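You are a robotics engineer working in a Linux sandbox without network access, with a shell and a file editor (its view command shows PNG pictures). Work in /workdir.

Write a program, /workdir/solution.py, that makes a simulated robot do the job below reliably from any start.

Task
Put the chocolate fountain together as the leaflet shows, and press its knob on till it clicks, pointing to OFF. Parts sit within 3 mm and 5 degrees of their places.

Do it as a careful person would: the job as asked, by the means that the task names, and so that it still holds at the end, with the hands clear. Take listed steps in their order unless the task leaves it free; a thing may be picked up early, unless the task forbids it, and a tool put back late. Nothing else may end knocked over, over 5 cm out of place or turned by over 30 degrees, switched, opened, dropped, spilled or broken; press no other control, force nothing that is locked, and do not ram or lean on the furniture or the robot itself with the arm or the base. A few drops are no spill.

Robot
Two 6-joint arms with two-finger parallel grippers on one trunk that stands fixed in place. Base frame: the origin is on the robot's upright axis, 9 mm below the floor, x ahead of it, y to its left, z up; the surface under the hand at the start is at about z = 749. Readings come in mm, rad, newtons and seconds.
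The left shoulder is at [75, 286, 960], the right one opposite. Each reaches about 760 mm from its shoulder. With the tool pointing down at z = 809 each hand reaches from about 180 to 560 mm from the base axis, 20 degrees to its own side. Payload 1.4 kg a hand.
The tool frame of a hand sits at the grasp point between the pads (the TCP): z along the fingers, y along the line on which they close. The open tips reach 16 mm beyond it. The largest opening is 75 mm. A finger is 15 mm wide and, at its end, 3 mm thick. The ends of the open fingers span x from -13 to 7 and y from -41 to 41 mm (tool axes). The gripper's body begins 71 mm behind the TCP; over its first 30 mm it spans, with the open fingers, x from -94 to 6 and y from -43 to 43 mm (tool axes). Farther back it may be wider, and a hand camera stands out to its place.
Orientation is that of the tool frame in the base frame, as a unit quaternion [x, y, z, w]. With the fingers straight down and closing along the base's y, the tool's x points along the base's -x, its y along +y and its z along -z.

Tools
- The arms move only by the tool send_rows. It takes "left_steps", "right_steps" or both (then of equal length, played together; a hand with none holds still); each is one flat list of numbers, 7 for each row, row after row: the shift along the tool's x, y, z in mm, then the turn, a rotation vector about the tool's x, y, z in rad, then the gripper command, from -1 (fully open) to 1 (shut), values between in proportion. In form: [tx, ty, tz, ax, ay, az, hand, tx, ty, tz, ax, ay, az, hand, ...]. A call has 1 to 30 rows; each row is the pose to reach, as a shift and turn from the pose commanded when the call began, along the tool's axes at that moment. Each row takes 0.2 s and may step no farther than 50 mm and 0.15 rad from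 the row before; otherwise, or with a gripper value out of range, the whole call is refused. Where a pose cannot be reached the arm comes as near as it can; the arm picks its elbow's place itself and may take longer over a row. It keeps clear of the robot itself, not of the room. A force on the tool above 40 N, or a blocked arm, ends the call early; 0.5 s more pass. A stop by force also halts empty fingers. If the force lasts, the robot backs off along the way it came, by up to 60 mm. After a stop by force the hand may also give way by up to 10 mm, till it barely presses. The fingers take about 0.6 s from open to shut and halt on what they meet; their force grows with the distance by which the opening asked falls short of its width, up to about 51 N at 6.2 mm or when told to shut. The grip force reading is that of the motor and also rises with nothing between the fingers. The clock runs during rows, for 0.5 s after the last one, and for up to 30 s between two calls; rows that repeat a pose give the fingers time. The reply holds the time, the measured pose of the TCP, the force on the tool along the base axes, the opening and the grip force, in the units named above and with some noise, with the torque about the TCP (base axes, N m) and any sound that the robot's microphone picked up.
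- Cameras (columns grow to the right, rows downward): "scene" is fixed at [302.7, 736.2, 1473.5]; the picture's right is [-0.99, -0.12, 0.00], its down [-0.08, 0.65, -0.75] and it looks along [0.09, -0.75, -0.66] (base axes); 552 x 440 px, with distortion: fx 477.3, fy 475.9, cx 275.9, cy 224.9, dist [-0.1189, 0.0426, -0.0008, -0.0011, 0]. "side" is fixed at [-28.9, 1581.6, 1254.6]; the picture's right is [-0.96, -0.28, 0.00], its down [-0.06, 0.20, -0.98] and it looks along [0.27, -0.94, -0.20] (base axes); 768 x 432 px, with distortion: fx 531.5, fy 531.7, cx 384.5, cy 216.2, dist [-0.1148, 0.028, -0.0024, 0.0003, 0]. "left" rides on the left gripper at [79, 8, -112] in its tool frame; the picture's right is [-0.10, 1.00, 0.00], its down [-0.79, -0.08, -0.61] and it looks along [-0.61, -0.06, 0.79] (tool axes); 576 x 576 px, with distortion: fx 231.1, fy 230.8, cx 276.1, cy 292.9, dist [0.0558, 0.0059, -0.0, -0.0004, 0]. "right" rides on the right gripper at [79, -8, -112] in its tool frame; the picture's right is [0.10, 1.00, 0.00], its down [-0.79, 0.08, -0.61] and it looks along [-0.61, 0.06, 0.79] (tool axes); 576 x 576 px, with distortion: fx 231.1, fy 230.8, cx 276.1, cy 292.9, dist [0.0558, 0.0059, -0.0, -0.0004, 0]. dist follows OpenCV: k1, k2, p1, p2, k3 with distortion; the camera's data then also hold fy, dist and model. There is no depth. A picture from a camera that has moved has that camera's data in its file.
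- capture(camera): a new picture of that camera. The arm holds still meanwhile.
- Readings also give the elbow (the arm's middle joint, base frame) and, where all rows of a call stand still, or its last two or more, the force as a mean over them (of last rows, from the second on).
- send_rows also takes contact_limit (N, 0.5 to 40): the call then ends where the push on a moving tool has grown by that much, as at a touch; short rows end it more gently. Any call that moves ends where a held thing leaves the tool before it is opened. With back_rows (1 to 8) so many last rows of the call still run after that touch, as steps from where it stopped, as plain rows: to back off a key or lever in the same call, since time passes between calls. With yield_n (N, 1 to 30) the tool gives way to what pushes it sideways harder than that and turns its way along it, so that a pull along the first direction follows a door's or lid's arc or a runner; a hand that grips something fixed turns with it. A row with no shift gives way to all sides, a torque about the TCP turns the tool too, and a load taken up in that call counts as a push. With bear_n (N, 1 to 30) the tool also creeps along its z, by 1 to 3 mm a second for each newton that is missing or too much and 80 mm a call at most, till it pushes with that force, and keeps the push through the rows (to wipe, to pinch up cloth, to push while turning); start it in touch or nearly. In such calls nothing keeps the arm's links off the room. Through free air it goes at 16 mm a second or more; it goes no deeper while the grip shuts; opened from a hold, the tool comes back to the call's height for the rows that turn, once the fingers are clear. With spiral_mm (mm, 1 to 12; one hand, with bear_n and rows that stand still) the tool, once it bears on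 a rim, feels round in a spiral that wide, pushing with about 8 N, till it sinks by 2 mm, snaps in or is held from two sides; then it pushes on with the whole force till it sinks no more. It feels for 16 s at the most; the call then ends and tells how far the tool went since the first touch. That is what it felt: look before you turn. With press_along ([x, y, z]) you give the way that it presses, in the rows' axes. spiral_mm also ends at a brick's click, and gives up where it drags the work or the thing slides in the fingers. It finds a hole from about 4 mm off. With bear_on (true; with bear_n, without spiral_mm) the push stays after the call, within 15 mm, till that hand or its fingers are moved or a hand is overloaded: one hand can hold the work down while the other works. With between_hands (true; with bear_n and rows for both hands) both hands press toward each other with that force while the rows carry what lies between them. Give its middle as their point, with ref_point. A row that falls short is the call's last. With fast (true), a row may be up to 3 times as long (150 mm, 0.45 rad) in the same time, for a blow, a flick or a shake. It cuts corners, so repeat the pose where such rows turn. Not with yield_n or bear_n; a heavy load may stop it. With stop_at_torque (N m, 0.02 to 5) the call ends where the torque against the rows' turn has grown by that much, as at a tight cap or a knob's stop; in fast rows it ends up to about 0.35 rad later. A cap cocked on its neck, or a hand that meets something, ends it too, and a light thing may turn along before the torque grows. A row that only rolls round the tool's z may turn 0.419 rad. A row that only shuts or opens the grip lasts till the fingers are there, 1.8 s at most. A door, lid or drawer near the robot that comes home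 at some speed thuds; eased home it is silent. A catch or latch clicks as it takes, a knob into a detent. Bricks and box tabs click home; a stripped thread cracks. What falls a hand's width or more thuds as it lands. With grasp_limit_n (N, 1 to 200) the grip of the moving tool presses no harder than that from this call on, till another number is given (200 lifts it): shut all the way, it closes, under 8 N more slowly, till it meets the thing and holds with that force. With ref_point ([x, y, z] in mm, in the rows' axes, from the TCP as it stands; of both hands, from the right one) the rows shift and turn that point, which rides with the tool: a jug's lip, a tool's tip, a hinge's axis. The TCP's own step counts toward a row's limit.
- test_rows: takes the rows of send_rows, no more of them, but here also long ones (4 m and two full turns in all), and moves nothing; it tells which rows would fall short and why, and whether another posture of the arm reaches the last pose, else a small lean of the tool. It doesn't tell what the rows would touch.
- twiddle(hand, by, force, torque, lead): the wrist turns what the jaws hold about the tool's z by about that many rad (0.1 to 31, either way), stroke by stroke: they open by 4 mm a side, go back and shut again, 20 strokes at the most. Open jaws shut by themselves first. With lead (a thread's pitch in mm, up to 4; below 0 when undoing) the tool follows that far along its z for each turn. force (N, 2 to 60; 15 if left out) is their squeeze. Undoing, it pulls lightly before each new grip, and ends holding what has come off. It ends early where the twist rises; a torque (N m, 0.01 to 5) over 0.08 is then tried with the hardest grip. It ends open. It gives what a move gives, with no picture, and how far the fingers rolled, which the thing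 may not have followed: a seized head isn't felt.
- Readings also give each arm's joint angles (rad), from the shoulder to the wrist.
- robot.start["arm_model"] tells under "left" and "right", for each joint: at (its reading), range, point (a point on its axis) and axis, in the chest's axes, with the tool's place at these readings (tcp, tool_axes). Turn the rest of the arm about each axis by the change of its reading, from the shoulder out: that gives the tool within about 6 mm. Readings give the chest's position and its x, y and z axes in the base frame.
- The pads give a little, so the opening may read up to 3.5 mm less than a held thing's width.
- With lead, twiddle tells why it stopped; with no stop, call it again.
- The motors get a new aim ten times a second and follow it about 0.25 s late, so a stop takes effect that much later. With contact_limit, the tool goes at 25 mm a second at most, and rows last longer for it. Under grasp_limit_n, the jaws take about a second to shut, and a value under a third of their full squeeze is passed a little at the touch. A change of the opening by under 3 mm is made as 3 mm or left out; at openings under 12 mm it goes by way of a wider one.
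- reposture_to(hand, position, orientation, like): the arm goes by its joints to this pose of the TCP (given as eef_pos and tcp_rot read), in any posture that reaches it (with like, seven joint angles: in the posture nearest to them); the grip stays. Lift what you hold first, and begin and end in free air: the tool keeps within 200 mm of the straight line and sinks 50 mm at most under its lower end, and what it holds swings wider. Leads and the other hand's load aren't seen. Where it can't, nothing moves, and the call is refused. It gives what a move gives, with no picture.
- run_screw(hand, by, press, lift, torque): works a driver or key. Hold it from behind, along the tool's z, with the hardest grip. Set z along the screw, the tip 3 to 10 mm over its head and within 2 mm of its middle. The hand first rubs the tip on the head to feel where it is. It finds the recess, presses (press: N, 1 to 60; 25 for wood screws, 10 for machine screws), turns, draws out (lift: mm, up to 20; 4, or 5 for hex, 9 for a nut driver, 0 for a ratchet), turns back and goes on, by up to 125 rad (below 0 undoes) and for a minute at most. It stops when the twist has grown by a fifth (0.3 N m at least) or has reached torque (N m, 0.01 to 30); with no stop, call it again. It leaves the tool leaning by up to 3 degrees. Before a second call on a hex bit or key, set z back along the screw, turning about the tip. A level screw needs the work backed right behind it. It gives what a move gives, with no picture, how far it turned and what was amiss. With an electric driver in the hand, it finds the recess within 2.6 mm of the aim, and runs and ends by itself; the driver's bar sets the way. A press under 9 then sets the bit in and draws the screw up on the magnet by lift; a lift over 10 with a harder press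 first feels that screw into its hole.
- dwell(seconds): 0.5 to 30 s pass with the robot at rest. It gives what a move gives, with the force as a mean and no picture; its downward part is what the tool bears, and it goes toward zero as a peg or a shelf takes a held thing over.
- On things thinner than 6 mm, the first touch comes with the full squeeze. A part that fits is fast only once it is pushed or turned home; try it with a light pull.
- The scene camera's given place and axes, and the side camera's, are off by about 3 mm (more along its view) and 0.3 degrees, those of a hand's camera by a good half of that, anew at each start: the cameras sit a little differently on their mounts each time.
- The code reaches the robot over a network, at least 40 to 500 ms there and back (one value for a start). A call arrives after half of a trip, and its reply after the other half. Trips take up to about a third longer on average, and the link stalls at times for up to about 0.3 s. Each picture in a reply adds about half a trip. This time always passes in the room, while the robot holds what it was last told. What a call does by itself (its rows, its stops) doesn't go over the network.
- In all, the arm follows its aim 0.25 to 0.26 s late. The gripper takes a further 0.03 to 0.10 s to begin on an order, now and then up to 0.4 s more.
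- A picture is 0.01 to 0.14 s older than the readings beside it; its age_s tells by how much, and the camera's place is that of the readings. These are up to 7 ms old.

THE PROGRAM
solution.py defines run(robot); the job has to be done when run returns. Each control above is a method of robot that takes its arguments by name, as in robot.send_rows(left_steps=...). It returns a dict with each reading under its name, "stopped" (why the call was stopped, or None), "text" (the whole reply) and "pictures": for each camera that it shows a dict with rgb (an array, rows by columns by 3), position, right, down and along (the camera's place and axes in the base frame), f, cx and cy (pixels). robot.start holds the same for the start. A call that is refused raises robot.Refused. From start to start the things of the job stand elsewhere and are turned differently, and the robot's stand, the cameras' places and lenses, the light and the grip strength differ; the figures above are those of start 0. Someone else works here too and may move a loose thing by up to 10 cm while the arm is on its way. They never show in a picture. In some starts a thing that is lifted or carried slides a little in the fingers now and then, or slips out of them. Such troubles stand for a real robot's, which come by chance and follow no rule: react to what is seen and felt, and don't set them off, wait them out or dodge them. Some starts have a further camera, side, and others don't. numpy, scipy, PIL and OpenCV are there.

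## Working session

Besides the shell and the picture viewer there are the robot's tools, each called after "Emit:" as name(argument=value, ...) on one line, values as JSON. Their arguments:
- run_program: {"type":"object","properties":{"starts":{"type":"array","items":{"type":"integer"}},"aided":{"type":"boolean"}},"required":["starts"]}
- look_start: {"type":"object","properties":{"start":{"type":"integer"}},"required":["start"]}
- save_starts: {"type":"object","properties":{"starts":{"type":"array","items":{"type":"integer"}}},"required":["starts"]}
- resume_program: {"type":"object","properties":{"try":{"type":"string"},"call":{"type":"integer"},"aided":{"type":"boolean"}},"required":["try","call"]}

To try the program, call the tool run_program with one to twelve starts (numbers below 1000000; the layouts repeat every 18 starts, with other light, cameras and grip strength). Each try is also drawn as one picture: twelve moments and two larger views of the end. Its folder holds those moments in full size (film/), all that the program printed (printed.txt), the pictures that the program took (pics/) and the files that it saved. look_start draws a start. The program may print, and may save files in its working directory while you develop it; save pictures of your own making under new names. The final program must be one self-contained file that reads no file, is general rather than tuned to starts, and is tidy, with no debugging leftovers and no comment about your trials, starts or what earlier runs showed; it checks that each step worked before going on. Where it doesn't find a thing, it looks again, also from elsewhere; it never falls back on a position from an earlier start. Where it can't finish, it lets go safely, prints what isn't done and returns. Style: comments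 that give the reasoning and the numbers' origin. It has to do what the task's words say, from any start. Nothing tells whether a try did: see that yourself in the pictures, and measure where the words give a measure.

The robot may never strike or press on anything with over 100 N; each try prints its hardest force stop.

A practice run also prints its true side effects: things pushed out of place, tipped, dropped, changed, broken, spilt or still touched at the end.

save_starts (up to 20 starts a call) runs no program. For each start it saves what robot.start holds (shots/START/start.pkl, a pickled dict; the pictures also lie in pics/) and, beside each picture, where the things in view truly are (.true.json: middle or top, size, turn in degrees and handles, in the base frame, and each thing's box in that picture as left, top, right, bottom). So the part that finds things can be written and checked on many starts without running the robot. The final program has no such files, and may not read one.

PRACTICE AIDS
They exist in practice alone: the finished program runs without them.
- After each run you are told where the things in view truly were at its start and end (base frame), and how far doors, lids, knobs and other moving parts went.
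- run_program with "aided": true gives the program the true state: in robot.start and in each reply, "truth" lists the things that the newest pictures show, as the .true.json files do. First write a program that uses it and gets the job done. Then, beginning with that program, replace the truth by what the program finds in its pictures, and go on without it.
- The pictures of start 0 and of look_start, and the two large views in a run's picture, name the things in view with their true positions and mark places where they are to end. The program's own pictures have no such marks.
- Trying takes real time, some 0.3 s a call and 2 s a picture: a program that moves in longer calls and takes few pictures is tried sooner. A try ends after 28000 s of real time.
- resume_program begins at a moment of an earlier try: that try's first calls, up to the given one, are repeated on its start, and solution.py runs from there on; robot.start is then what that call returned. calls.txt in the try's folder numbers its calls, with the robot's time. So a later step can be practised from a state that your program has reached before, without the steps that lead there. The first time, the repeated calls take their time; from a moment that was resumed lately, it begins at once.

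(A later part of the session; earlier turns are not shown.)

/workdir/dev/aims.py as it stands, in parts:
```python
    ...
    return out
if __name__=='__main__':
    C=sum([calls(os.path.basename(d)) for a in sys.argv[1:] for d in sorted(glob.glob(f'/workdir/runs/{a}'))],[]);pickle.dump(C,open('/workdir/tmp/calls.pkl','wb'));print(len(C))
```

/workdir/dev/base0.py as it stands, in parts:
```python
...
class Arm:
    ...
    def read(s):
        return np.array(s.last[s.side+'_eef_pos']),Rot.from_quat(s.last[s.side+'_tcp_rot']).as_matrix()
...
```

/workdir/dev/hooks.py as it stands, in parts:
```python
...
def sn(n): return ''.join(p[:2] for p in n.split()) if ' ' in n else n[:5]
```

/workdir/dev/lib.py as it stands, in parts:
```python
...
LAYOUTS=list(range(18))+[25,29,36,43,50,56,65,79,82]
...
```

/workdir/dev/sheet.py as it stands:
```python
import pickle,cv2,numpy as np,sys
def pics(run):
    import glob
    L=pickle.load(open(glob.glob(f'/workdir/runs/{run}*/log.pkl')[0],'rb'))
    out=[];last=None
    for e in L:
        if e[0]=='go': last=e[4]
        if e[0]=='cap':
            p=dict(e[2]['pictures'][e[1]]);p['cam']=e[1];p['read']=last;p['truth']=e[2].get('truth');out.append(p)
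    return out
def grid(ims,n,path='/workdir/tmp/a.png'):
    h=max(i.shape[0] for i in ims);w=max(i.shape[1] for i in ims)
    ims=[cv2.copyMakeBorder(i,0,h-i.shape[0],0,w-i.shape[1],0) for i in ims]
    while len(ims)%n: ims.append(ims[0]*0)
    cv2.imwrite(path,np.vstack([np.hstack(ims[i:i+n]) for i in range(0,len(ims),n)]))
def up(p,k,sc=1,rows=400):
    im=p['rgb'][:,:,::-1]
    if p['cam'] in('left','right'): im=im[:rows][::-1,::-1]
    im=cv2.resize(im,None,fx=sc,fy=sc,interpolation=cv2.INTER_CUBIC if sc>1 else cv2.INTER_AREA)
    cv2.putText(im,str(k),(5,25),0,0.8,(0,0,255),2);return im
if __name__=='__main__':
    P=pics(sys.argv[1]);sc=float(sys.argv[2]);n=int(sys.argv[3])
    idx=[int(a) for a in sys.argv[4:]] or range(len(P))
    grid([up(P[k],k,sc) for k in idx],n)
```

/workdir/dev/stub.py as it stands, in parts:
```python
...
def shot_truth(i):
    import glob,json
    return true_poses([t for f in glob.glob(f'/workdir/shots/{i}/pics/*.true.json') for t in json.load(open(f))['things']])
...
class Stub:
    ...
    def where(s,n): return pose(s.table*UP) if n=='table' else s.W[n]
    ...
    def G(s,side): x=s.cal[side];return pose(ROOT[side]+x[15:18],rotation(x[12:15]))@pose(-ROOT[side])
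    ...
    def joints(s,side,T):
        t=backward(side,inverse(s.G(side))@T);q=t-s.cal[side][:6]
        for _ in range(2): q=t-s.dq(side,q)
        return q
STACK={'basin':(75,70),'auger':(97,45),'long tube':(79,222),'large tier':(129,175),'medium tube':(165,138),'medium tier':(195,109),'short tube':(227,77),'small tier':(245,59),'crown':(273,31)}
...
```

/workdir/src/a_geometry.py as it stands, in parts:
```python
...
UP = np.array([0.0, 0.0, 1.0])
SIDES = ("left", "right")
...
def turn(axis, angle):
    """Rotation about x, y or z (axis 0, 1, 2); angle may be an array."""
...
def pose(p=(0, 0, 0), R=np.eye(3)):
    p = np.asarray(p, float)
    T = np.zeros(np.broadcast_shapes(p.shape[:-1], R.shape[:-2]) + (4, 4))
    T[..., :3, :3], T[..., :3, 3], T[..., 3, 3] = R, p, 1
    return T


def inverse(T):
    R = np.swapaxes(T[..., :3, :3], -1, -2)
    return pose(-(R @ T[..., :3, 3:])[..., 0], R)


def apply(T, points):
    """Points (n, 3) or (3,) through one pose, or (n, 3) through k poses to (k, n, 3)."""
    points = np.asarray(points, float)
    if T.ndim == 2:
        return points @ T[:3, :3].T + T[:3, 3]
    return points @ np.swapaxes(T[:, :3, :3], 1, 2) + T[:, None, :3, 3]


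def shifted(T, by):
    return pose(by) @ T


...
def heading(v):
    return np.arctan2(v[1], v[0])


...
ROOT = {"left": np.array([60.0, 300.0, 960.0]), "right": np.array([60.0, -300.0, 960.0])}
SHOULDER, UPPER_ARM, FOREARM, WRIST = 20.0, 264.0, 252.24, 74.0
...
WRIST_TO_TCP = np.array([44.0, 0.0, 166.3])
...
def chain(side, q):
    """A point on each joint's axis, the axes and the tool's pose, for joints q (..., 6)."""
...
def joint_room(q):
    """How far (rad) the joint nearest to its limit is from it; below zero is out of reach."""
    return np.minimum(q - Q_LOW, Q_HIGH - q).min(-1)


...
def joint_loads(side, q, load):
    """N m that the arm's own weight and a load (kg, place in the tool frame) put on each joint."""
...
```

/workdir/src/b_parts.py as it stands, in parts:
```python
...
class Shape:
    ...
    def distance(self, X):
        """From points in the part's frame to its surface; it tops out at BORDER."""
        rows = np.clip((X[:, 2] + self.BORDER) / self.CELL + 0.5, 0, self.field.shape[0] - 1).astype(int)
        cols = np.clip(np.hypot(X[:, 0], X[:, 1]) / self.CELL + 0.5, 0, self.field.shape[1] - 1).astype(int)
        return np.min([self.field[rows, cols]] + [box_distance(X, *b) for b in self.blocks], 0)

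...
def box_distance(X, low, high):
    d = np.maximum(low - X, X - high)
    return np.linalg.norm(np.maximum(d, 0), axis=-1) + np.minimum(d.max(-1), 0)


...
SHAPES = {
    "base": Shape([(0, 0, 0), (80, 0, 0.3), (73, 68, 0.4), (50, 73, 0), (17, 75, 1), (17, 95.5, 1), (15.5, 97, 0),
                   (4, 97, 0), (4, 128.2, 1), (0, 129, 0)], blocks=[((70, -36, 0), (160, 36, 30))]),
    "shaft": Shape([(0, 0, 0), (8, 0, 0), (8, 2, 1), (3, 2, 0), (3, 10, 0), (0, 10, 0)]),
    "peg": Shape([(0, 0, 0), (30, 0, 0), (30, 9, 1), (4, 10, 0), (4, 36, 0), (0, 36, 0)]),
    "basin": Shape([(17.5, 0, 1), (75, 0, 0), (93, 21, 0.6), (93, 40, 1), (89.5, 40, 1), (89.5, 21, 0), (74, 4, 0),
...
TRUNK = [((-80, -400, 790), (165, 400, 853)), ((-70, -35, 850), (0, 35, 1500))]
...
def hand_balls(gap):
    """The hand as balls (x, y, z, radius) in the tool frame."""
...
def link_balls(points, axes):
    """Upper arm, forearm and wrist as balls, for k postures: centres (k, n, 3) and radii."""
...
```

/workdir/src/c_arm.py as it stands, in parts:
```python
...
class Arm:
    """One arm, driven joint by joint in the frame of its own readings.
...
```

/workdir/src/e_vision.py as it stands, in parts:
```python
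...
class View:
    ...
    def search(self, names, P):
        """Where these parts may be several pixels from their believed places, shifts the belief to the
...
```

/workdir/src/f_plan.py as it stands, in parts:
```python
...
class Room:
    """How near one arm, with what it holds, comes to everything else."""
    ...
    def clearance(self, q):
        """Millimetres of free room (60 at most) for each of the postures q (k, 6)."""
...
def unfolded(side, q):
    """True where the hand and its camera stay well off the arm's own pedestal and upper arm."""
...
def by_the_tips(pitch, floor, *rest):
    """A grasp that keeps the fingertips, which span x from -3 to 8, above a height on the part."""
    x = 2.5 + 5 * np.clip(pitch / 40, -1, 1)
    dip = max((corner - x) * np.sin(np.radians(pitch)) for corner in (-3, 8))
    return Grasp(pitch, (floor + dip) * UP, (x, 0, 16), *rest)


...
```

```bash
cd /workdir && cat > tmp/r7.py <<'EOF'
exec(open('/workdir/dev/lib.py').read())
import re,collections
P=pickle.load(open('/workdir/runs/020_start2/probe.pkl','rb'))
rows=[];OK=[];BAD=[]
for side,gap,Q,t in P:
    m=re.search(r'rows? (\d+)',t) if 'short' in t else None;k=int(m[1])-1 if m else 30
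    B=hand_balls(gap);p,a,T=chain(side,Q);ce,ra=link_balls(p,a);X=np.concatenate([apply(T,B[:,:3]),ce[:,-3:]],1);r=np.r_[B[:,3],ra[-3:]]
    d=box_distance(X,*np.array(TRUNK[0]))-r
    OK+=[(side,gap,q) for q in Q[max(k-3,0):k]]
    if m and k>0:
        BAD.append((side,gap,Q[k]));i=d[k].argmin();b=B[i] if i<len(B) else np.array([999,0,i-len(B),0]);rows.append((gap,k,d[k].min(),d[k-1].min(),*b,X[k,i,2]))
    elif not m: rows.append((gap,30,d[-1].min(),0,*(B[d[-1].argmin()] if d[-1].argmin()<len(B) else (999,0,0,0)),X[-1,d[-1].argmin(),2]))
rows=np.array(rows);print(len(rows),(rows[:,1]==30).sum(),(rows[:,1]<8).sum())
g=collections.defaultdict(list)
for r in rows[rows[:,1]<30]:
    key='wrist' if r[4]==999 else 'cam' if r[4]>80 else 'stalk' if r[6]==-124 else 'rack' if r[6]==-77 else 'motor' if r[6]<-90 else 'tip' if r[6]>-10 else 'finger'
    g[key,r[0]].append(r[2])
for k,v in sorted(g.items()): print(k,len(v),np.percentile(v,[0,10,50,90,100]))
pickle.dump((OK,BAD),open('tmp/plate.pkl','wb'))
print(rows[np.argsort(-rows[:,2])][:12]);print(rows[rows[:,1]==30][:8])
EOF
python3 tmp/r7.py
```

```text
480 18 57
('cam', np.float64(12.0)) 95 [-24.1 -14.8  -8.3   4.3 198.3]
('cam', np.float64(75.0)) 97 [-23.5 -15.7  -7.5  23.6 202.2]
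('finger', np.float64(12.0)) 11 [-4.6 -3.   0.7  4.1  4.4]
('finger', np.float64(75.0)) 56 [ -4.3  -2.7   4.7 178.5 218.5]
('motor', np.float64(12.0)) 29 [ -8.3  -5.7  -3.5   0.9 225. ]
('motor', np.float64(75.0)) 25 [ -5.7  -5.3  -2.7   6.1 141.5]
('rack', np.float64(12.0)) 45 [-10.1  -6.5  -3.6  80.  217.1]
('rack', np.float64(75.0)) 3 [113.6 117.9 135.1 152.9 157.3]
('stalk', np.float64(12.0)) 2 [2.9 3.  3.5 4.  4.1]
('stalk', np.float64(75.0)) 1 [5.8 5.8 5.8 5.8 5.8]
('tip', np.float64(12.0)) 12 [ -5.5  -5.2  -3.4 151.1 204.2]
('tip', np.float64(75.0)) 27 [ -5.5  -4.9  -3.3 131.6 211.2]
('wrist', np.float64(12.0)) 36 [-4.4 -1.9  0.7  4.   6. ]
('wrist', np.float64(75.0)) 23 [-11.   -4.5   1.6   5.2 116.5]
[[  12.     3.   225.   284.   -44.     0.  -175.    30.  1008.1]
 [  75.     3.   218.5  258.9   -3.7  -48.7  -60.    11.2  925.6]
 [  75.     3.   217.5  242.3   -3.7  -48.7  -60.    11.2  871.7]
 [  12.     3.   217.1  263.8  -82.   -33.   -77.    11.   948.4]
 [  75.     3.   214.   283.2  -84.   -45.5  -60.     8.   937.3]
 [  75.     3.   211.2  257.7    6.   -39.    14.5    1.5  944.1]
 [  12.     3.   204.2  237.5    6.    -7.5   14.5    1.5  955. ]
 [  75.     3.   202.2  239.1   89.5  -12.  -122.5   14.5  956.9]
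 [  75.     3.   199.1  234.1   -3.7  -48.7  -60.    11.2  891.9]
 [  12.     3.   198.3  225.1   89.5  -12.  -122.5   14.5  999.4]
 [  75.     3.   197.3  228.1   89.5  -12.  -122.5   14.5  885.1]
 [  75.     3.   192.6  241.5   89.5  -12.  -122.5   14.5  902.2]]
[[  75.    30.   -15.3    0.    89.5  -12.  -122.5   14.5  790.8]
 [  75.    30.   -17.5    0.    89.5  -12.  -122.5   14.5  814.8]
 [  75.    30.   -11.3    0.    89.5  -12.  -122.5   14.5  786.8]
 [  75.    30.   -10.5    0.    89.5  -12.  -122.5   14.5  811.9]
 [  75.    30.   -15.6    0.    89.5  -12.  -122.5   14.5  799.6]
 [  12.    30.   -16.9    0.    89.5  -12.  -122.5   14.5  796.2]
 [  12.    30.   -10.2    0.    89.5  -12.  -122.5   14.5  802.3]
 [  12.    30.   -10.9    0.    89.5  -12.  -122.5   14.5  810.6]]
```

```bash
cd /workdir && cat >> tmp/r7.py <<'EOF'
print('-----')
print(collections.Counter(re.sub(r'[-\d.]+','#',t.split('(')[1])[:70] for s,g_,Q,t in P if re.search(r'rows? [1-8]\b',t)).most_common(5))
g=collections.defaultdict(list)
for r in rows[(rows[:,1]<30)&(rows[:,1]>7)]:
    key='wrist' if r[4]==999 else 'cam' if r[4]>80 else 'stalk' if r[6]==-124 else 'rack' if r[6]==-77 else 'motor' if r[6]<-90 else 'tip' if r[6]>-10 else 'finger'
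    g[key,r[0]].append(r[2])
for k,v in sorted(g.items()): print(k,len(v),np.percentile(v,[0,10,50,90,100]))
c=rows[(rows[:,1]<30)&(rows[:,1]>7)&(rows[:,4]==89.5)];print(c[np.argsort(c[:,-1])][::8][:,[2,5,8]].T)
for s,g_,Q,t in [p for p in P if re.search(r'rows? [1-8]\b',p[3])][:5]: print(s,Q[4],t[:200])
EOF
python3 tmp/r7.py | sed -n '/-----/,$p'
```

```text
-----
[('row #: the arm would meet the other arm; short by # mm and # rad; no c', 56), ('row #: the arm would meet the other arm; short by # mm and # rad; anot', 1)]
('cam', np.float64(12.0)) 86 [-24.1 -15.1  -8.7  -5.5   6.6]
('cam', np.float64(75.0)) 87 [-23.5 -16.7  -7.9  -5.1  -0. ]
('finger', np.float64(12.0)) 11 [-4.6 -3.   0.7  4.1  4.4]
('finger', np.float64(75.0)) 44 [-4.3 -3.4  3.3  7.1 12.5]
('motor', np.float64(12.0)) 28 [-8.3 -5.8 -3.5 -0.1  3.1]
('motor', np.float64(75.0)) 23 [-5.7 -5.4 -2.9  2.1  7.1]
('rack', np.float64(12.0)) 39 [-10.1  -7.3  -4.1   1.9   4.6]
('stalk', np.float64(12.0)) 2 [2.9 3.  3.5 4.  4.1]
('stalk', np.float64(75.0)) 1 [5.8 5.8 5.8 5.8 5.8]
('tip', np.float64(12.0)) 7 [-5.5 -5.4 -4.3 -3.4 -3. ]
('tip', np.float64(75.0)) 19 [-5.5 -5.  -4.  -0.6  1.8]
('wrist', np.float64(12.0)) 36 [-4.4 -1.9  0.7  4.   6. ]
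('wrist', np.float64(75.0)) 22 [-11.   -4.7   1.5   4.2   8.3]
[[ -8.6 -10.   -7.3  -8.7  -7.5  -6.6 -11.5  -7.9  -6.9  -6.7 -13.4  -5.7 -11.9  -6.1 -15.3 -11.8 -20.3  -7.1 -13.1  -9.6  -2.7  -0.5]
 [-12.  -12.  -12.  -12.   12.   12.   12.  -12.   12.   12.  -12.   12.  -12.   12.  -12.  -12.  -12.   12.   12.  -12.  -12.  -12. ]
 [784.1 793.  795.9 800.2 802.9 808.5 813.8 816.5 819.5 822.3 826.8 828.8 831.7 838.1 841.2 844.3 846.7 849.7 854.4 857.9 860.6 866.8]]
left [-0.9  0.8  1.1  1.   0.9  1.4] left hand would fall short: row 5, 6, 7, 8, 9, 10, 11, 12, 13, 14, 15, 16, 17, 18, 19, 20, 21, 22, 23, 24, 25, 26, 27, 28, 29, 30 (row 5: the arm would meet the other arm; short by 69.0 mm and 0.279 r
left [-0.9  0.6  1.7 -0.   1.   1.2] left hand would fall short: row 5, 6, 7, 8, 9, 10, 11, 12, 13, 14, 15, 16, 17, 18, 19, 20, 21, 22, 23, 24, 25, 26, 27, 28, 29, 30 (row 5: the arm would meet the other arm; short by 15.0 mm and 0.07 ra
left [-1.1  0.9  1.4 -0.3  0.3  0.6] left hand would fall short: row 4, 5, 6, 7, 8, 9, 10, 11, 12, 13, 14, 15, 16, 17, 18, 19, 20, 21, 22, 23, 24, 25, 26, 27, 28, 29, 30 (row 4: the arm would meet the other arm; short by 46.0 mm and 0.12
left [-0.9  0.6  1.2  1.3  0.3  1.6] left hand would fall short: row 5, 6, 7, 8, 9, 10, 11, 12, 13, 14, 15, 16, 17, 18, 19, 20, 21, 22, 23, 24, 25, 26, 27, 28, 29, 30 (row 5: the arm would meet the other arm; short by 59.0 mm and 0.314 r
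left [-1.1  0.8  1.2  1.5 -0.8 -0.1] left hand would fall short: row 4, 5, 6, 7, 8, 9, 10, 11, 12, 13, 14, 15, 16, 17, 18, 19, 20, 21, 22, 23, 24, 25, 26, 27, 28, 29, 30 (row 4: the arm would meet the other arm; short by 15.0 mm and 0.08
```

```bash
cd /workdir
timeout 500 python3 tmp/pk.py
```

```text
0 [275. -67.] -5 A(-2,r,(25,-7)) B(-12,r,(0,-7)) C(-4,r,(25,90)) D(-8,r,(15,-15)) knob [253.  42.] 19
1 [ 396. -211.] -9 A(36,r,(55,-7)) B(-26,r,(0,0)) C(30,r,(55,90)) D(31,r,(55,-75)) knob [ 300. -178.] 94
2 [501.  11.] -171 A(-99,r,(10,0)) B(-99,r,(-50,0)) C(-99,r,(-50,90)) D(-99,r,(-40,-180)) knob [ 294. -187.] 23
3 [288. 121.] 12 A(-2,r,(25,-7)) B(-12,r,(0,-7)) C(-4,r,(25,90)) D(-8,r,(15,-15)) knob [244. -22.] -144
4 [ 336. -126.] -5 A(8,r,(65,0)) B(-22,r,(0,-7)) C(8,r,(65,-90)) D(8,r,(35,-45)) knob [ 243. -109.] 25
5 [ 600. -109.] -178 A(-99,r,(10,0)) B(-99,r,(-50,0)) C(-99,r,(-50,90)) D(-99,r,(-40,-180)) knob [ 362. -196.] -176
6 [358. 202.] 34 A(34,r,(55,-7)) B(-13,l,(0,-7)) C(30,r,(55,90)) D(31,r,(55,90)) knob [406.  24.] -69
7 [365.   7.] 4 A(26,r,(50,0)) B(-16,l,(0,-7)) C(27,r,(50,-90)) D(27,r,(50,-60)) knob [481. 156.] 29
8 [ 371. -103.] -16 A(29,r,(50,-7)) B(-12,r,(0,-7)) C(30,r,(55,90)) D(31,r,(55,-105)) knob [307. 101.] 156
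9 [621. 107.] -167 A(-99,r,(10,0)) B(-99,r,(-50,0)) C(-99,r,(-50,90)) D(-99,r,(-40,-180)) knob [307.  44.] -112
10 [290.   1.] -3 A(-2,r,(25,-7)) B(-10,r,(0,0)) C(-4,r,(25,90)) D(-8,r,(15,-15)) knob [204.  -6.] 43
11 [325. -36.] -15 A(5,r,(65,0)) B(-10,r,(0,0)) C(5,r,(65,-90)) D(3,r,(30,0)) knob [254.  29.] 58
12 [ 328. -164.] -8 A(5,r,(65,0)) B(-24,r,(0,-7)) C(5,r,(65,-90)) D(3,r,(30,0)) knob [ 252. -174.] -115
13 [ 608. -231.] 169 A(-99,r,(10,0)) B(-99,r,(-50,0)) C(-99,r,(-50,90)) D(-99,r,(-40,-180)) knob [621. -78.] -66
14 [281. -27.] 4 A(-2,r,(25,-7)) B(-10,l,(0,0)) C(-4,r,(25,90)) D(-8,r,(15,-15)) knob [ 467. -142.] -163
15 [ 310. -213.] 8 A(-2,r,(25,-7)) B(-30,r,(0,-7)) C(-4,r,(25,90)) D(-5,r,(25,135)) knob [ 231. -139.] -6
16 [570. -26.] 179 A(-99,r,(10,0)) B(-99,r,(-50,0)) C(-99,r,(-50,90)) D(-99,r,(-40,-180)) knob [266. -16.] 50
17 [385.  98.] 11 A(36,r,(55,-7)) B(-20,l,(0,-7)) C(30,r,(55,90)) D(31,r,(55,-135)) knob [375. -55.] -134
25 [ 459. -140.] 49 A(36,r,(55,-7)) B(-26,r,(0,-7)) C(30,r,(55,90)) D(31,r,(55,90)) knob [435.  48.] 74
29 [342.  62.] -15 A(12,r,(65,0)) B(-10,r,(0,0)) C(12,r,(40,-90)) D(13,r,(40,-180)) knob [271. 127.] 58
36 [334.  28.] -5 A(7,r,(65,0)) B(-10,r,(0,0)) C(7,r,(65,-90)) D(6,r,(35,-180)) knob [312. 137.] 19
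43 [308.  -0.] 49 A(17,r,(45,0)) B(-10,l,(0,0)) C(20,r,(45,90)) D(21,r,(50,165)) knob [283. 187.] 74
50 [322.  30.] 4 A(2,r,(25,-7)) B(-12,r,(0,-7)) C(1,r,(65,90)) D(0,r,(30,-180)) knob [508. -85.] -163
56 [550.  21.] -171 A(-99,r,(10,0)) B(-99,r,(-50,0)) C(-99,r,(-50,90)) D(-99,r,(-40,-180)) knob [ 343. -177.] 23
65 [400. 103.] -15 A(36,r,(55,-7)) B(-30,l,(0,-7)) C(30,r,(55,90)) D(31,r,(55,-90)) knob [329. 168.] 58
79 [306. -32.] 4 A(-2,r,(25,-7)) B(-12,l,(0,0)) C(-4,r,(25,90)) D(-8,r,(15,-15)) knob [422. 118.] 29
82 [343.  48.] -3 A(12,r,(65,0)) B(-11,r,(0,0)) C(12,r,(65,-90)) D(11,r,(40,165)) knob [257.  41.] 43
```

```bash
cd /workdir && cat > tmp/pk2.py <<'EOF'
exec(open('/workdir/dev/lib.py').read())
np.set_printoptions(precision=2)
def reach(w,side,T):
    T=inverse(w.G(side))@T
    wv = T[:3, 3] - T[:3, :3] @ WRIST_TO_TCP - ROOT[side];yaw=heading(wv);M=turn(2,-yaw)@T[:3,:3];hand=np.arctan2(M[0,2],M[2,2])
    return UPPER_ARM+FOREARM-np.hypot(np.hypot(*wv[:2])-SHOULDER-WRIST*np.sin(hand),wv[2]-WRIST*np.cos(hand))
for i in map(int,sys.argv[1:]):
    W=shot_truth(i);w=Stub(W)
    for s in SIDES: w.cal[s][13]=-.016
    for n in STACK: W[n]=shifted(W['base'],STACK[n][0]*UP)
    seat=W['base']@pose((124,0,32),turn(2,np.pi));k=W.pop('knob');print(i,seat[:3,3])
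    for side in SIDES:
      for floor,width,yaws in((10,30,(0,)),(.5,32,(-10,0,5,10))):
        for dy in yaws:
            out=[]
            for p in(-50,-42,-30,45,55,62,68):
                best=None
                for y in (90+dy*np.sign(p),270-dy*np.sign(p)):
                    T=seat@by_the_tips(p,floor,width,42,0,y).hold;r=reach(w,side,T)
                    if best is None or r>best[0]: best=r,T
                r,T=best;q=w.joints(side,T)
                B=hand_balls(width);X=apply(T,B[:,:3]);c=min((SHAPES[n].distance(apply(inverse(W[n]),X))-B[:,3]).min() for n in STACK);t=(X[:,2]-B[:,3]).min()-w.table
                out.append(f'p{p}:{r:4.0f} c{c:3.0f} t{t:3.0f} {q[4]:4.1f},{q[5]:4.1f}')
            if any(float(o.split(':')[1][:4])>-10 for o in out): print(' ',side[0],width,f'{dy:3d}',' | '.join(out))
EOF
python3 tmp/pk2.py 2 5 9 13 16 56
```

```text
2 [500.97  11.14 762.  ]
  l 30   0 p-50: 135 c 11 t 18  0.8,-2.2 | p-42: 125 c  6 t 31  0.6,-2.2 | p-30: 105 c  1 t 43  0.5,-2.2 | p45: 100 c  1 t 43  0.6, 0.8 | p55: 125 c  3 t 40  0.8, 0.8 | p62: 140 c  6 t 21  0.9, 0.7 | p68: 151 c  8 t  4  1.0, 0.6
  l 32 -10 p-50:  95 c 23 t  8  0.8,-2.0 | p-42:  90 c 17 t 22  0.7,-1.9 | p-30:  78 c  9 t 33  0.5,-1.9 | p45:  78 c  2 t 33  0.7, 1.0 | p55:  94 c  7 t 31  0.9, 1.0 | p62: 105 c 10 t 11  1.0, 1.0 | p68: 114 c 13 t -6  1.1, 0.9
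  l 32   0 p-50: 134 c 13 t  8  0.8,-2.2 | p-42: 125 c  7 t 22  0.6,-2.2 | p-30: 106 c -0 t 33  0.5,-2.2 | p45: 101 c -2 t 33  0.6, 0.8 | p55: 125 c  2 t 31  0.8, 0.8 | p62: 139 c  4 t 11  0.9, 0.7 | p68: 150 c  7 t -6  1.0, 0.6
  l 32   5 p-50: 152 c  6 t  8  0.7,-2.3 | p-42: 141 c  0 t 22  0.6,-2.3 | p-30: 118 c -6 t 33  0.4,-2.3 | p45: 111 c -5 t 33  0.6, 0.7 | p55: 138 c -2 t 31  0.7, 0.6 | p62: 154 c  0 t 11  0.8, 0.6 | p68: 165 c  2 t -6  0.9, 0.5
  l 32  10 p-50: 168 c -1 t  8  0.7,-2.5 | p-42: 155 c -6 t 22  0.5,-2.4 | p-30: 130 c-12 t 33  0.4,-2.4 | p45: 121 c -8 t 33  0.5, 0.6 | p55: 149 c -8 t 31  0.7, 0.6 | p62: 166 c -4 t 11  0.7, 0.5 | p68: 177 c -4 t -6  0.8, 0.4
  r 30   0 p-50:  59 c 11 t 18 -0.9, 1.8 | p-42:  56 c  6 t 31 -0.7, 1.8 | p-30:  49 c  1 t 43 -0.5, 1.8 | p45:  49 c  1 t 43 -0.8,-1.2 | p55:  61 c  3 t 40 -0.9,-1.2 | p62:  68 c  6 t 21 -1.0,-1.1 | p68:  75 c  8 t  4 -1.2,-1.1
  r 32 -10 p-50:  14 c 23 t  8 -0.9, 1.5 | p-42:  18 c 17 t 22 -0.7, 1.6 | p-30:  19 c  9 t 33 -0.5, 1.6 | p45:  21 c  2 t 33 -0.8,-1.4 | p55:  23 c  7 t 31 -1.0,-1.5 | p62:  22 c 10 t 11 -1.1,-1.5 | p68:  18 c 13 t -6 -1.2,-1.6
  r 32   0 p-50:  58 c 13 t  8 -0.9, 1.8 | p-42:  56 c  7 t 22 -0.7, 1.8 | p-30:  49 c -0 t 33 -0.5, 1.8 | p45:  50 c -2 t 33 -0.8,-1.2 | p55:  61 c  2 t 31 -0.9,-1.2 | p62:  68 c  4 t 11 -1.0,-1.1 | p68:  74 c  7 t -6 -1.2,-1.1
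  r 32   5 p-50:  79 c  6 t  8 -0.8, 1.9 | p-42:  74 c  0 t 22 -0.7, 1.9 | p-30:  63 c -6 t 33 -0.5, 1.9 | p45:  63 c -5 t 33 -0.7,-1.0 | p55:  79 c -2 t 31 -0.9,-1.0 | p62:  89 c  0 t 11 -1.0,-1.0 | p68:  98 c  2 t -6 -1.1,-0.9
  r 32  10 p-50: 100 c -1 t  8 -0.8, 2.1 | p-42:  93 c -6 t 22 -0.7, 2.0 | p-30:  77 c-12 t 33 -0.5, 2.0 | p45:  75 c -8 t 33 -0.7,-0.9 | p55:  95 c -8 t 31 -0.8,-0.9 | p62: 108 c -4 t 11 -1.0,-0.8 | p68: 118 c -4 t -6 -1.0,-0.8
5 [ 599.95 -109.07  771.  ]
  l 30   0 p-50: -16 c 11 t 18  0.8,-2.2 | p-42: -28 c  6 t 31  0.6,-2.2 | p-30: -49 c  1 t 43  0.5,-2.2 | p45: -54 c  1 t 43  0.6, 0.8 | p55: -30 c  3 t 40  0.8, 0.8 | p62: -14 c  6 t 21  0.9, 0.7 | p68:  -2 c  8 t  4  1.0, 0.6
  l 32   0 p-50: -17 c 13 t  8  0.8,-2.2 | p-42: -28 c  7 t 22  0.6,-2.2 | p-30: -48 c -0 t 33  0.5,-2.2 | p45: -53 c -2 t 33  0.6, 0.8 | p55: -29 c  2 t 31  0.8, 0.8 | p62: -14 c  4 t 11  0.9, 0.7 | p68:  -2 c  7 t -6  1.0, 0.6
  l 32   5 p-50:   0 c  6 t  8  0.7,-2.4 | p-42: -12 c  0 t 22  0.6,-2.3 | p-30: -36 c -6 t 33  0.4,-2.3 | p45: -43 c -5 t 33  0.6, 0.7 | p55: -16 c -2 t 31  0.7, 0.7 | p62:   0 c  0 t 11  0.8, 0.6 | p68:  12 c  2 t -6  0.9, 0.5
  l 32  10 p-50:  16 c -1 t  8  0.7,-2.5 | p-42:   2 c -6 t 22  0.6,-2.4 | p-30: -24 c-12 t 33  0.4,-2.4 | p45: -33 c -8 t 33  0.5, 0.6 | p55:  -5 c -8 t 31  0.7, 0.6 | p62:  13 c -4 t 11  0.7, 0.5 | p68:  25 c -4 t -6  0.8, 0.4
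  r 30   0 p-50: -10 c 11 t 18 -0.9, 1.6 | p-42:  -8 c  6 t 31 -0.7, 1.6 | p-30:  -9 c  1 t 43 -0.5, 1.7 | p45:  -9 c  1 t 43 -0.8,-1.4 | p55:  -4 c  3 t 40 -1.0,-1.4 | p62:  -3 c  6 t 21 -1.1,-1.4 | p68:  -3 c  8 t  4 -1.2,-1.5
  r 32   0 p-50: -10 c 13 t  8 -0.9, 1.6 | p-42:  -8 c  7 t 22 -0.7, 1.6 | p-30:  -9 c -0 t 33 -0.5, 1.7 | p45:  -8 c -2 t 33 -0.8,-1.4 | p55:  -3 c  2 t 31 -1.0,-1.4 | p62:  -2 c  4 t 11 -1.1,-1.4 | p68:  -3 c  7 t -6 -1.2,-1.5
  r 32   5 p-50:  12 c  6 t  8 -0.9, 1.7 | p-42:  11 c  0 t 22 -0.7, 1.7 | p-30:   6 c -6 t 33 -0.5, 1.8 | p45:   7 c -5 t 33 -0.8,-1.2 | p55:  16 c -2 t 31 -0.9,-1.3 | p62:  21 c  0 t 11 -1.1,-1.3 | p68:  25 c  2 t -6 -1.2,-1.2
  r 32  10 p-50:  34 c -1 t  8 -0.9, 1.9 | p-42:  30 c -6 t 22 -0.7, 1.9 | p-30:  21 c-12 t 33 -0.5, 1.9 | p45:  20 c -8 t 33 -0.7,-1.1 | p55:  34 c -8 t 31 -0.9,-1.1 | p62:  43 c -4 t 11 -1.0,-1.1 | p68:  51 c -4 t -6 -1.1,-1.0
9 [620.85 106.9  769.  ]
  l 30   0 p-50:  35 c 11 t 18  0.8,-2.0 | p-42:  28 c  6 t 31  0.7,-2.0 | p-30:  14 c  1 t 43  0.5,-2.0 | p45:  11 c  1 t 43  0.7, 1.0 | p55:  30 c  3 t 40  0.9, 1.0 | p62:  42 c  6 t 21  1.0, 0.9 | p68:  52 c  8 t  4  1.1, 0.9
  l 32 -10 p-50:  -9 c 23 t  8  0.9,-1.7 | p-42: -10 c 17 t 22  0.7,-1.7 | p-30: -15 c  9 t 33  0.5,-1.8 | p45: -14 c  2 t 33  0.8, 1.2 | p55:  -5 c  7 t 31  0.9, 1.3 | p62:   0 c 10 t 11  1.1, 1.3 | p68:   4 c 13 t -6  1.2, 1.2
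  l 32   0 p-50:  34 c 13 t  8  0.8,-2.0 | p-42:  27 c  7 t 22  0.7,-2.0 | p-30:  14 c -0 t 33  0.5,-2.0 | p45:  12 c -2 t 33  0.7, 1.0 | p55:  30 c  2 t 31  0.9, 1.0 | p62:  42 c  4 t 11  1.0, 0.9 | p68:  52 c  7 t -6  1.1, 0.9
  l 32   5 p-50:  54 c  6 t  8  0.8,-2.1 | p-42:  45 c  0 t 22  0.7,-2.1 | p-30:  28 c -6 t 33  0.5,-2.1 | p45:  24 c -5 t 33  0.7, 0.9 | p55:  46 c -2 t 31  0.8, 0.9 | p62:  60 c  0 t 11  0.9, 0.8 | p68:  71 c  2 t -6  1.0, 0.7
  l 32  10 p-50:  73 c -1 t  8  0.7,-2.3 | p-42:  62 c -6 t 22  0.6,-2.2 | p-30:  41 c-12 t 33  0.4,-2.2 | p45:  36 c -8 t 33  0.6, 0.8 | p55:  60 c -8 t 31  0.8, 0.7 | p62:  76 c -4 t 11  0.9, 0.7 | p68:  87 c -4 t -6  0.9, 0.6
13 [ 608.46 -231.03  773.  ]
  r 30   0 p-50:  12 c 11 t 18 -0.9, 1.6 | p-42:  13 c  6 t 31 -0.7, 1.6 | p-30:  12 c  1 t 43 -0.5, 1.7 | p45:  12 c  1 t 43 -0.8,-1.4 | p55:  17 c  3 t 40 -1.0,-1.4 | p62:  18 c  6 t 21 -1.1,-1.4 | p68:  18 c  8 t  4 -1.2,-1.5
  r 32   0 p-50:  11 c 13 t  8 -0.9, 1.6 | p-42:  13 c  7 t 22 -0.7, 1.6 | p-30:  12 c -0 t 33 -0.5, 1.7 | p45:  13 c -2 t 33 -0.8,-1.4 | p55:  18 c  2 t 31 -1.0,-1.4 | p62:  19 c  4 t 11 -1.1,-1.4 | p68:  18 c  7 t -6 -1.2,-1.5
  r 32   5 p-50:  33 c  6 t  8 -0.9, 1.7 | p-42:  32 c  0 t 22 -0.7, 1.7 | p-30:  27 c -6 t 33 -0.5, 1.8 | p45:  27 c -5 t 33 -0.8,-1.2 | p55:  37 c -2 t 31 -0.9,-1.2 | p62:  42 c  0 t 11 -1.1,-1.2 | p68:  46 c  2 t -6 -1.2,-1.2
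  r 32  10 p-50:  55 c -1 t  8 -0.8, 1.9 | p-42:  51 c -6 t 22 -0.7, 1.9 | p-30:  42 c-12 t 33 -0.5, 1.9 | p45:  41 c -8 t 33 -0.7,-1.1 | p55:  55 c -8 t 31 -0.9,-1.1 | p62:  64 c -4 t 11 -1.0,-1.1 | p68:  72 c -4 t -6 -1.1,-1.0
16 [569.99 -26.47 769.  ]
  l 30   0 p-50:  22 c 11 t 18  0.8,-2.0 | p-42:  15 c  6 t 31  0.7,-2.0 | p-30:   1 c  1 t 43  0.5,-2.0 | p45:  -1 c  1 t 43  0.7, 1.0 | p55:  17 c  3 t 40  0.9, 1.0 | p62:  29 c  6 t 21  1.0, 0.9 | p68:  39 c  8 t  4  1.1, 0.8
  l 32 -10 p-50: -22 c 23 t  8  0.9,-1.7 | p-42: -23 c 17 t 22  0.7,-1.7 | p-30: -28 c  9 t 33  0.5,-1.8 | p45: -27 c  2 t 33  0.8, 1.3 | p55: -18 c  7 t 31  0.9, 1.3 | p62: -13 c 10 t 11  1.1, 1.3 | p68:  -9 c 13 t -6  1.2, 1.2
  l 32   0 p-50:  21 c 13 t  8  0.8,-2.0 | p-42:  15 c  7 t 22  0.7,-2.0 | p-30:   1 c -0 t 33  0.5,-2.0 | p45:  -1 c -2 t 33  0.7, 1.0 | p55:  17 c  2 t 31  0.9, 1.0 | p62:  29 c  4 t 11  1.0, 0.9 | p68:  39 c  7 t -6  1.1, 0.8
  l 32   5 p-50:  41 c  6 t  8  0.8,-2.1 | p-42:  32 c  0 t 22  0.7,-2.1 | p-30:  15 c -6 t 33  0.5,-2.1 | p45:  12 c -5 t 33  0.7, 0.9 | p55:  33 c -2 t 31  0.8, 0.9 | p62:  47 c  0 t 11  0.9, 0.8 | p68:  58 c  2 t -6  1.0, 0.7
  l 32  10 p-50:  60 c -1 t  8  0.8,-2.3 | p-42:  49 c -6 t 22  0.6,-2.2 | p-30:  28 c-12 t 33  0.4,-2.2 | p45:  23 c -8 t 33  0.6, 0.8 | p55:  47 c -8 t 31  0.8, 0.7 | p62:  63 c -4 t 11  0.9, 0.7 | p68:  74 c -4 t -6  0.9, 0.6
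  r 30   0 p-50:  37 c 11 t 18 -0.8, 1.9 | p-42:  31 c  6 t 31 -0.7, 1.9 | p-30:  20 c  1 t 43 -0.5, 1.9 | p45:  18 c  1 t 43 -0.7,-1.1 | p55:  34 c  3 t 40 -0.9,-1.1 | p62:  45 c  6 t 21 -1.0,-1.0 | p68:  54 c  8 t  4 -1.1,-1.0
  r 32 -10 p-50:  -8 c 23 t  8 -0.9, 1.6 | p-42:  -7 c 17 t 22 -0.7, 1.7 | p-30:  -9 c  9 t 33 -0.5, 1.7 | p45:  -8 c  2 t 33 -0.8,-1.3 | p55:  -2 c  7 t 31 -1.0,-1.3 | p62:   0 c 10 t 11 -1.1,-1.4 | p68:   2 c 13 t -6 -1.2,-1.4
  r 32   0 p-50:  36 c 13 t  8 -0.8, 1.9 | p-42:  31 c  7 t 22 -0.7, 1.9 | p-30:  20 c -0 t 33 -0.5, 1.9 | p45:  19 c -2 t 33 -0.7,-1.1 | p55:  35 c  2 t 31 -0.9,-1.1 | p62:  45 c  4 t 11 -1.0,-1.0 | p68:  54 c  7 t -6 -1.1,-1.0
  r 32   5 p-50:  57 c  6 t  8 -0.8, 2.1 | p-42:  49 c  0 t 22 -0.7, 2.0 | p-30:  34 c -6 t 33 -0.5, 2.0 | p45:  32 c -5 t 33 -0.7,-1.0 | p55:  51 c -2 t 31 -0.9,-0.9 | p62:  64 c  0 t 11 -1.0,-0.9 | p68:  74 c  2 t -6 -1.1,-0.8
  r 32  10 p-50:  76 c -1 t  8 -0.8, 2.2 | p-42:  66 c -6 t 22 -0.7, 2.1 | p-30:  48 c-12 t 33 -0.5, 2.1 | p45:  44 c -8 t 33 -0.7,-0.9 | p55:  67 c -8 t 31 -0.8,-0.8 | p62:  81 c -4 t 11 -0.9,-0.7 | p68:  92 c -4 t -6 -1.0,-0.7
56 [549.97  21.14 771.  ]
  l 30   0 p-50:  89 c 11 t 18  0.8,-2.2 | p-42:  79 c  6 t 31  0.7,-2.1 | p-30:  60 c  1 t 43  0.5,-2.1 | p45:  56 c  1 t 43  0.7, 0.9 | p55:  79 c  3 t 40  0.8, 0.8 | p62:  93 c  6 t 21  0.9, 0.8 | p68: 105 c  8 t  4  1.0, 0.7
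  l 32 -10 p-50:  47 c 23 t  8  0.9,-1.9 | p-42:  43 c 17 t 22  0.7,-1.9 | p-30:  33 c  9 t 33  0.5,-1.9 | p45:  32 c  2 t 33  0.7, 1.1 | p55:  47 c  7 t 31  0.9, 1.1 | p62:  57 c 10 t 11  1.0, 1.0 | p68:  65 c 13 t -6  1.1, 1.0
  l 32   0 p-50:  88 c 13 t  8  0.8,-2.2 | p-42:  79 c  7 t 22  0.7,-2.1 | p-30:  61 c -0 t 33  0.5,-2.1 | p45:  57 c -2 t 33  0.7, 0.9 | p55:  79 c  2 t 31  0.8, 0.8 | p62:  93 c  4 t 11  0.9, 0.8 | p68: 105 c  7 t -6  1.0, 0.7
  l 32   5 p-50: 106 c  6 t  8  0.7,-2.3 | p-42:  95 c  0 t 22  0.6,-2.2 | p-30:  74 c -6 t 33  0.4,-2.2 | p45:  68 c -5 t 33  0.6, 0.8 | p55:  93 c -2 t 31  0.8, 0.7 | p62: 109 c  0 t 11  0.9, 0.6 | p68: 120 c  2 t -6  0.9, 0.6
  l 32  10 p-50: 123 c -1 t  8  0.7,-2.4 | p-42: 110 c -6 t 22  0.6,-2.3 | p-30:  86 c-12 t 33  0.4,-2.3 | p45:  78 c -8 t 33  0.6, 0.7 | p55: 105 c -8 t 31  0.7, 0.6 | p62: 122 c -4 t 11  0.8, 0.5 | p68: 134 c -4 t -6  0.8, 0.5
  r 30   0 p-50:   9 c 11 t 18 -0.9, 1.8 | p-42:   6 c  6 t 31 -0.7, 1.8 | p-30:  -2 c  1 t 43 -0.5, 1.8 | p45:  -2 c  1 t 43 -0.8,-1.2 | p55:  10 c  3 t 40 -0.9,-1.2 | p62:  17 c  6 t 21 -1.1,-1.2 | p68:  23 c  8 t  4 -1.2,-1.1
  r 32   0 p-50:   8 c 13 t  8 -0.9, 1.8 | p-42:   6 c  7 t 22 -0.7, 1.8 | p-30:  -1 c -0 t 33 -0.5, 1.8 | p45:  -1 c -2 t 33 -0.8,-1.2 | p55:  10 c  2 t 31 -0.9,-1.2 | p62:  17 c  4 t 11 -1.1,-1.2 | p68:  23 c  7 t -6 -1.2,-1.1
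  r 32   5 p-50:  30 c  6 t  8 -0.8, 1.9 | p-42:  24 c  0 t 22 -0.7, 1.9 | p-30:  13 c -6 t 33 -0.5, 1.9 | p45:  12 c -5 t 33 -0.7,-1.1 | p55:  28 c -2 t 31 -0.9,-1.1 | p62:  38 c  0 t 11 -1.0,-1.0 | p68:  47 c  2 t -6 -1.1,-0.9
  r 32  10 p-50:  50 c -1 t  8 -0.8, 2.1 | p-42:  43 c -6 t 22 -0.7, 2.0 | p-30:  27 c-12 t 33 -0.5, 2.0 | p45:  25 c -8 t 33 -0.7,-1.0 | p55:  45 c -8 t 31 -0.9,-0.9 | p62:  58 c -4 t 11 -1.0,-0.9 | p68:  68 c -4 t -6 -1.1,-0.8
```

```bash
cd /workdir && cat > tmp/pk3.py <<'EOF'
exec(open('/workdir/dev/lib.py').read())
def guard(side,q,gap):
    B=hand_balls(gap);points,axes,T=chain(side,q);ce,ra=link_balls(points,axes)
    X=np.concatenate([apply(T,B[:,:3]),ce[:,-3:]],1);r=np.r_[B[:,3],ra[-3:]];cam=np.r_[B[:,0]>80,0,0,0]
    return (box_distance(X,*np.array(TRUNK[0]))-r+11*cam).min(1)-8
def pressed(side,q,N):
    return q+(joint_loads(side,q,(N/9.81,np.array([3,0,13.])))-joint_loads(side,q,Arm.EMPTY))/Arm.STIFFNESS
fam={'face':[by_the_tips(p,10,12,20,0,y) for p in range(-40,56,5) for y in(0,180)],
 'end':[by_the_tips(p,10,30,34,0,y) for p in range(-40,56,5) for y in(90,270)],
 'disc':[by_the_tips(p,.5,32,36,0,y) for p in range(-35,53,5) for y in range(0,360,5)],
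 'tip':[by_the_tips(p,24,0,0,0,y) for p in range(-45,61,5) for y in range(0,360,5)]}
def table(i,dturn=0,shift=(0,0,0)):
    W=shot_truth(i);w=Stub(W)
    for s in SIDES: w.cal[s][13]=-.016
    W['base']=shifted(W['base']@pose(R=turn(2,np.radians(dturn))),shift);W.pop('shaft');W.pop('knob')
    for n in STACK: W[n]=shifted(W['base'],STACK[n][0]*UP)
    seat=W['base']@pose((124,0,32),turn(2,np.pi));out=[]
    for f,g in fam.items():
        best=[(-99,),(-99,)]
        for side in SIDES:
            T=np.array([seat@a.hold for a in g]);room=Room(w,side,g[0].gap,without=['base']);room.balls[:,3]-=np.interp(room.balls[:,2],[-30,15],[0,22])
            q=w.joints(side,T);ok=np.nonzero((joint_room(q)>.08)&unfolded(side,q))[0]
            if not len(ok): continue
            q=q[ok];c=np.minimum(room.clearance(q),2*guard(side,q,g[0].gap));qp=pressed(side,q,27)
            c2=np.where((guard(side,qp,g[0].gap)>3)&(joint_room(qp)>0)&unfolded(side,qp),c,-99)
            for k,cc in enumerate((c,c2)):
                a=g[ok[cc.argmax()]];best[k]=max(best[k],(round(cc.max()),side[0],a.pitch,a.yaw))
        out.append(f+' '+'/'.join(str(b if b[0]>-99 else '-') for b in best[f=='tip':]).replace("'",'').replace(' ',''))
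    return f'{i} {dturn} {seat[:2,3].round()} '+'  '.join(out)
if __name__=='__main__':
    for i in LAYOUTS: print(table(i))
EOF
python3 tmp/pk3.py
```

```text
0 0 [275. -67.] face (1,r,30,0)/(-3,r,20,0)  end (2,r,-35,90)/(2,r,-35,90)  disc (23,r,-35,115)/(23,r,-35,115)  tip (31,r,-40,110)
1 0 [ 396. -211.] face (34,r,55,0)/(34,l,55,0)  end (4,r,-40,90)/(4,r,-40,90)  disc (40,r,-30,150)/(40,r,-30,150)  tip (48,r,-40,155)
2 0 [501.  11.] face (-18,l,25,180)/(-18,l,25,180)  end (4,r,-40,90)/(4,r,-40,90)  disc (26,l,-30,235)/(26,l,-30,235)  tip (38,l,-45,240)
3 0 [288. 121.] face (-2,r,30,0)/(-3,l,20,0)  end (4,l,-40,270)/(4,l,-40,270)  disc (30,l,-35,235)/(30,l,-35,235)  tip (38,l,-45,240)
4 0 [ 336. -126.] face (7,r,35,0)/(-7,r,15,0)  end (4,r,-40,90)/(4,r,-40,90)  disc (42,r,-30,155)/(37,l,-30,215)  tip (44,r,-40,140)
5 0 [ 600. -109.] face (-36,r,35,180)/(-36,r,35,180)  end -/-  disc (-3,r,-35,85)/(-3,r,-35,85)  tip (9,r,40,260)
6 0 [358. 202.] face (50,l,-30,180)/(34,r,55,0)  end (4,r,-40,270)/(4,r,-40,270)  disc (43,l,-30,185)/(43,l,-30,185)  tip (49,l,-40,185)
7 0 [365.   7.] face (26,r,50,0)/(-3,r,20,0)  end (1,r,55,90)/(1,r,55,90)  disc (43,r,-30,160)/(43,r,-30,155)  tip (48,l,-40,205)
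8 0 [ 371. -103.] face (34,r,55,0)/(34,l,55,0)  end (1,r,55,90)/(1,r,55,90)  disc (43,r,-30,170)/(43,r,-30,170)  tip (49,r,-40,160)
9 0 [621. 107.] face (-26,l,30,180)/(-26,l,30,180)  end (4,l,-40,270)/(4,l,-40,270)  disc (1,l,-35,270)/(1,l,-35,270)  tip (18,l,60,85)
10 0 [290.   1.] face (-3,r,20,0)/(-13,r,0,0)  end (1,r,55,90)/(1,l,55,270)  disc (26,r,-35,120)/(26,r,-35,120)  tip (32,r,-35,115)
11 0 [325. -36.] face (23,r,-25,180)/(-7,r,15,0)  end (4,l,-40,90)/(4,l,-40,90)  disc (40,r,-30,150)/(40,r,-30,150)  tip (46,r,-40,145)
12 0 [ 328. -164.] face (1,r,35,0)/(-3,r,20,0)  end (4,r,-40,90)/(4,r,-40,90)  disc (40,r,-30,150)/(34,r,-30,140)  tip (44,r,-40,140)
13 0 [ 608. -231.] face (-37,r,35,180)/(-37,r,35,180)  end (4,r,-40,90)/(4,r,-40,90)  disc (1,r,-35,90)/(1,r,-35,90)  tip (14,r,-20,90)
14 0 [281. -27.] face (1,r,30,0)/(-8,r,5,0)  end (1,r,55,90)/(1,r,55,90)  disc (23,l,-30,240)/(23,l,-30,240)  tip (28,l,-25,245)
15 0 [ 310. -213.] face (-3,r,20,0)/(-3,r,20,0)  end (4,r,-40,90)/(4,r,-40,90)  disc (30,r,-35,235)/(23,r,-35,115)  tip (38,r,-45,240)
16 0 [570. -26.] face (-26,r,25,180)/(-26,r,25,180)  end (4,r,-40,90)/(4,r,-40,90)  disc (6,r,-35,95)/(6,r,-35,95)  tip (18,r,60,275)
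17 0 [385.  98.] face (34,r,55,0)/(34,r,55,0)  end (1,r,55,90)/(1,r,55,90)  disc (43,r,-30,160)/(43,r,-30,160)  tip (49,r,-40,160)
25 0 [ 459. -140.] face (34,r,55,0)/(34,r,55,0)  end (4,r,-40,90)/(4,r,-40,90)  disc (40,r,-30,210)/(40,r,-30,210)  tip (47,r,-40,210)
29 0 [342.  62.] face (36,r,-25,180)/(7,r,-15,180)  end (4,l,-40,90)/(4,l,-40,90)  disc (43,r,-30,160)/(43,r,-30,160)  tip (48,r,-40,155)
36 0 [334.  28.] face (28,r,-25,180)/(-7,r,15,0)  end (1,r,55,90)/(1,r,55,90)  disc (40,r,-30,155)/(40,r,-30,155)  tip (45,r,-40,145)
43 0 [308.  -0.] face (33,l,-25,180)/(31,l,-30,180)  end (4,r,-40,90)/(4,r,-40,270)  disc (43,l,-30,200)/(43,l,-30,200)  tip (47,l,-35,195)
50 0 [322.  30.] face (1,r,30,0)/(-8,r,5,0)  end (1,r,55,90)/(1,r,55,90)  disc (35,l,-30,215)/(35,l,-30,215)  tip (42,l,-40,225)
56 0 [550.  21.] face (-18,l,25,180)/(-18,l,25,180)  end (4,r,-40,90)/(4,r,-40,90)  disc (19,l,-35,250)/(19,l,-35,250)  tip (33,l,-45,250)
65 0 [400. 103.] face (50,r,-30,180)/(50,r,-30,180)  end (4,l,-40,90)/(4,l,-40,90)  disc (43,r,-30,170)/(43,r,-30,170)  tip (49,r,-40,180)
79 0 [306. -32.] face (7,l,-15,180)/(-8,l,5,0)  end (1,r,55,90)/(1,r,55,90)  disc (32,l,-35,230)/(32,l,-35,230)  tip (36,r,-45,115)
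82 0 [343.  48.] face (32,r,-30,180)/(-3,r,20,0)  end (4,l,-40,90)/(4,l,-40,90)  disc (43,r,-30,155)/(43,r,-30,155)  tip (46,r,-40,145)
```

```bash
cd /workdir && cat > tmp/pk4.py <<'EOF'
exec(open('/workdir/tmp/pk3.py').read().split("if __name__")[0])
for f in('face','end','tip'): fam.pop(f)
for i in (5,9,13,16):
    W=shot_truth(i)
    for d,sh in((-27,0),(-15,0),(15,0),(27,0),(0,-35)):
        B=shifted(W['base']@pose(R=turn(2,np.radians(d))),(sh,0,0))
        c=min((round(SHAPES['base'].distance(apply(inverse(B)@T,SHAPES[n].skin)).min()),sn(n)) for n,T in W.items() if n not in('base','shaft'))
        print(table(i,d,(sh,0,0)),sh,c)
EOF
python3 tmp/pk4.py
```

```text
5 -27 [ 588. -166.] disc (23,r,-35,115)/(23,r,-35,115) 0 (18, 'shtu')
5 -15 [ 597. -141.] disc (11,r,-35,100)/(11,r,-35,100) 0 (45, 'knob')
5 15 [595. -77.] disc (-2,l,50,90)/(-2,l,50,90) 0 (45, 'knob')
5 27 [584. -53.] disc (5,l,50,70)/(5,l,50,70) 0 (45, 'knob')
5 0 [ 565. -109.] disc (6,r,-35,95)/(6,r,-35,95) -35 (19, 'knob')
9 -27 [620.  49.] disc (-9,r,50,260)/(-9,r,50,260) 0 (30, 'metu')
9 -15 [624.  75.] disc (-9,l,40,135)/(-9,l,40,135) 0 (30, 'metu')
9 15 [610. 137.] disc (19,l,-35,250)/(19,l,-35,250) 0 (30, 'metu')
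9 27 [595. 159.] disc (28,l,-35,235)/(28,l,-35,235) 0 (30, 'metu')
9 0 [586. 107.] disc (15,l,-35,255)/(15,l,-35,255) -35 (-2, 'metu')
13 -27 [ 584. -284.] disc (24,r,-35,120)/(24,r,-35,120) 0 (28, 'metu')
13 -15 [ 598. -262.] disc (15,r,-35,105)/(15,r,-35,105) 0 (28, 'metu')
13 15 [ 610. -199.] disc (-10,r,50,125)/(-10,r,50,125) 0 (28, 'metu')
13 27 [ 606. -173.] disc (-10,r,50,125)/(-10,r,50,125) 0 (28, 'metu')
13 0 [ 573. -231.] disc (11,r,-35,100)/(11,r,-35,100) -35 (-5, 'metu')
16 -27 [555. -83.] disc (30,r,-35,125)/(30,r,-35,125) 0 (53, 'basin')
16 -15 [565. -58.] disc (19,r,-35,110)/(19,r,-35,110) 0 (53, 'basin')
16 15 [566.   6.] disc (15,l,-35,255)/(15,l,-35,255) 0 (53, 'basin')
16 27 [557.  30.] disc (30,l,-35,235)/(30,l,-35,235) 0 (53, 'basin')
16 0 [535. -26.] disc (15,r,-35,105)/(15,r,-35,105) -35 (38, 'basin')
```

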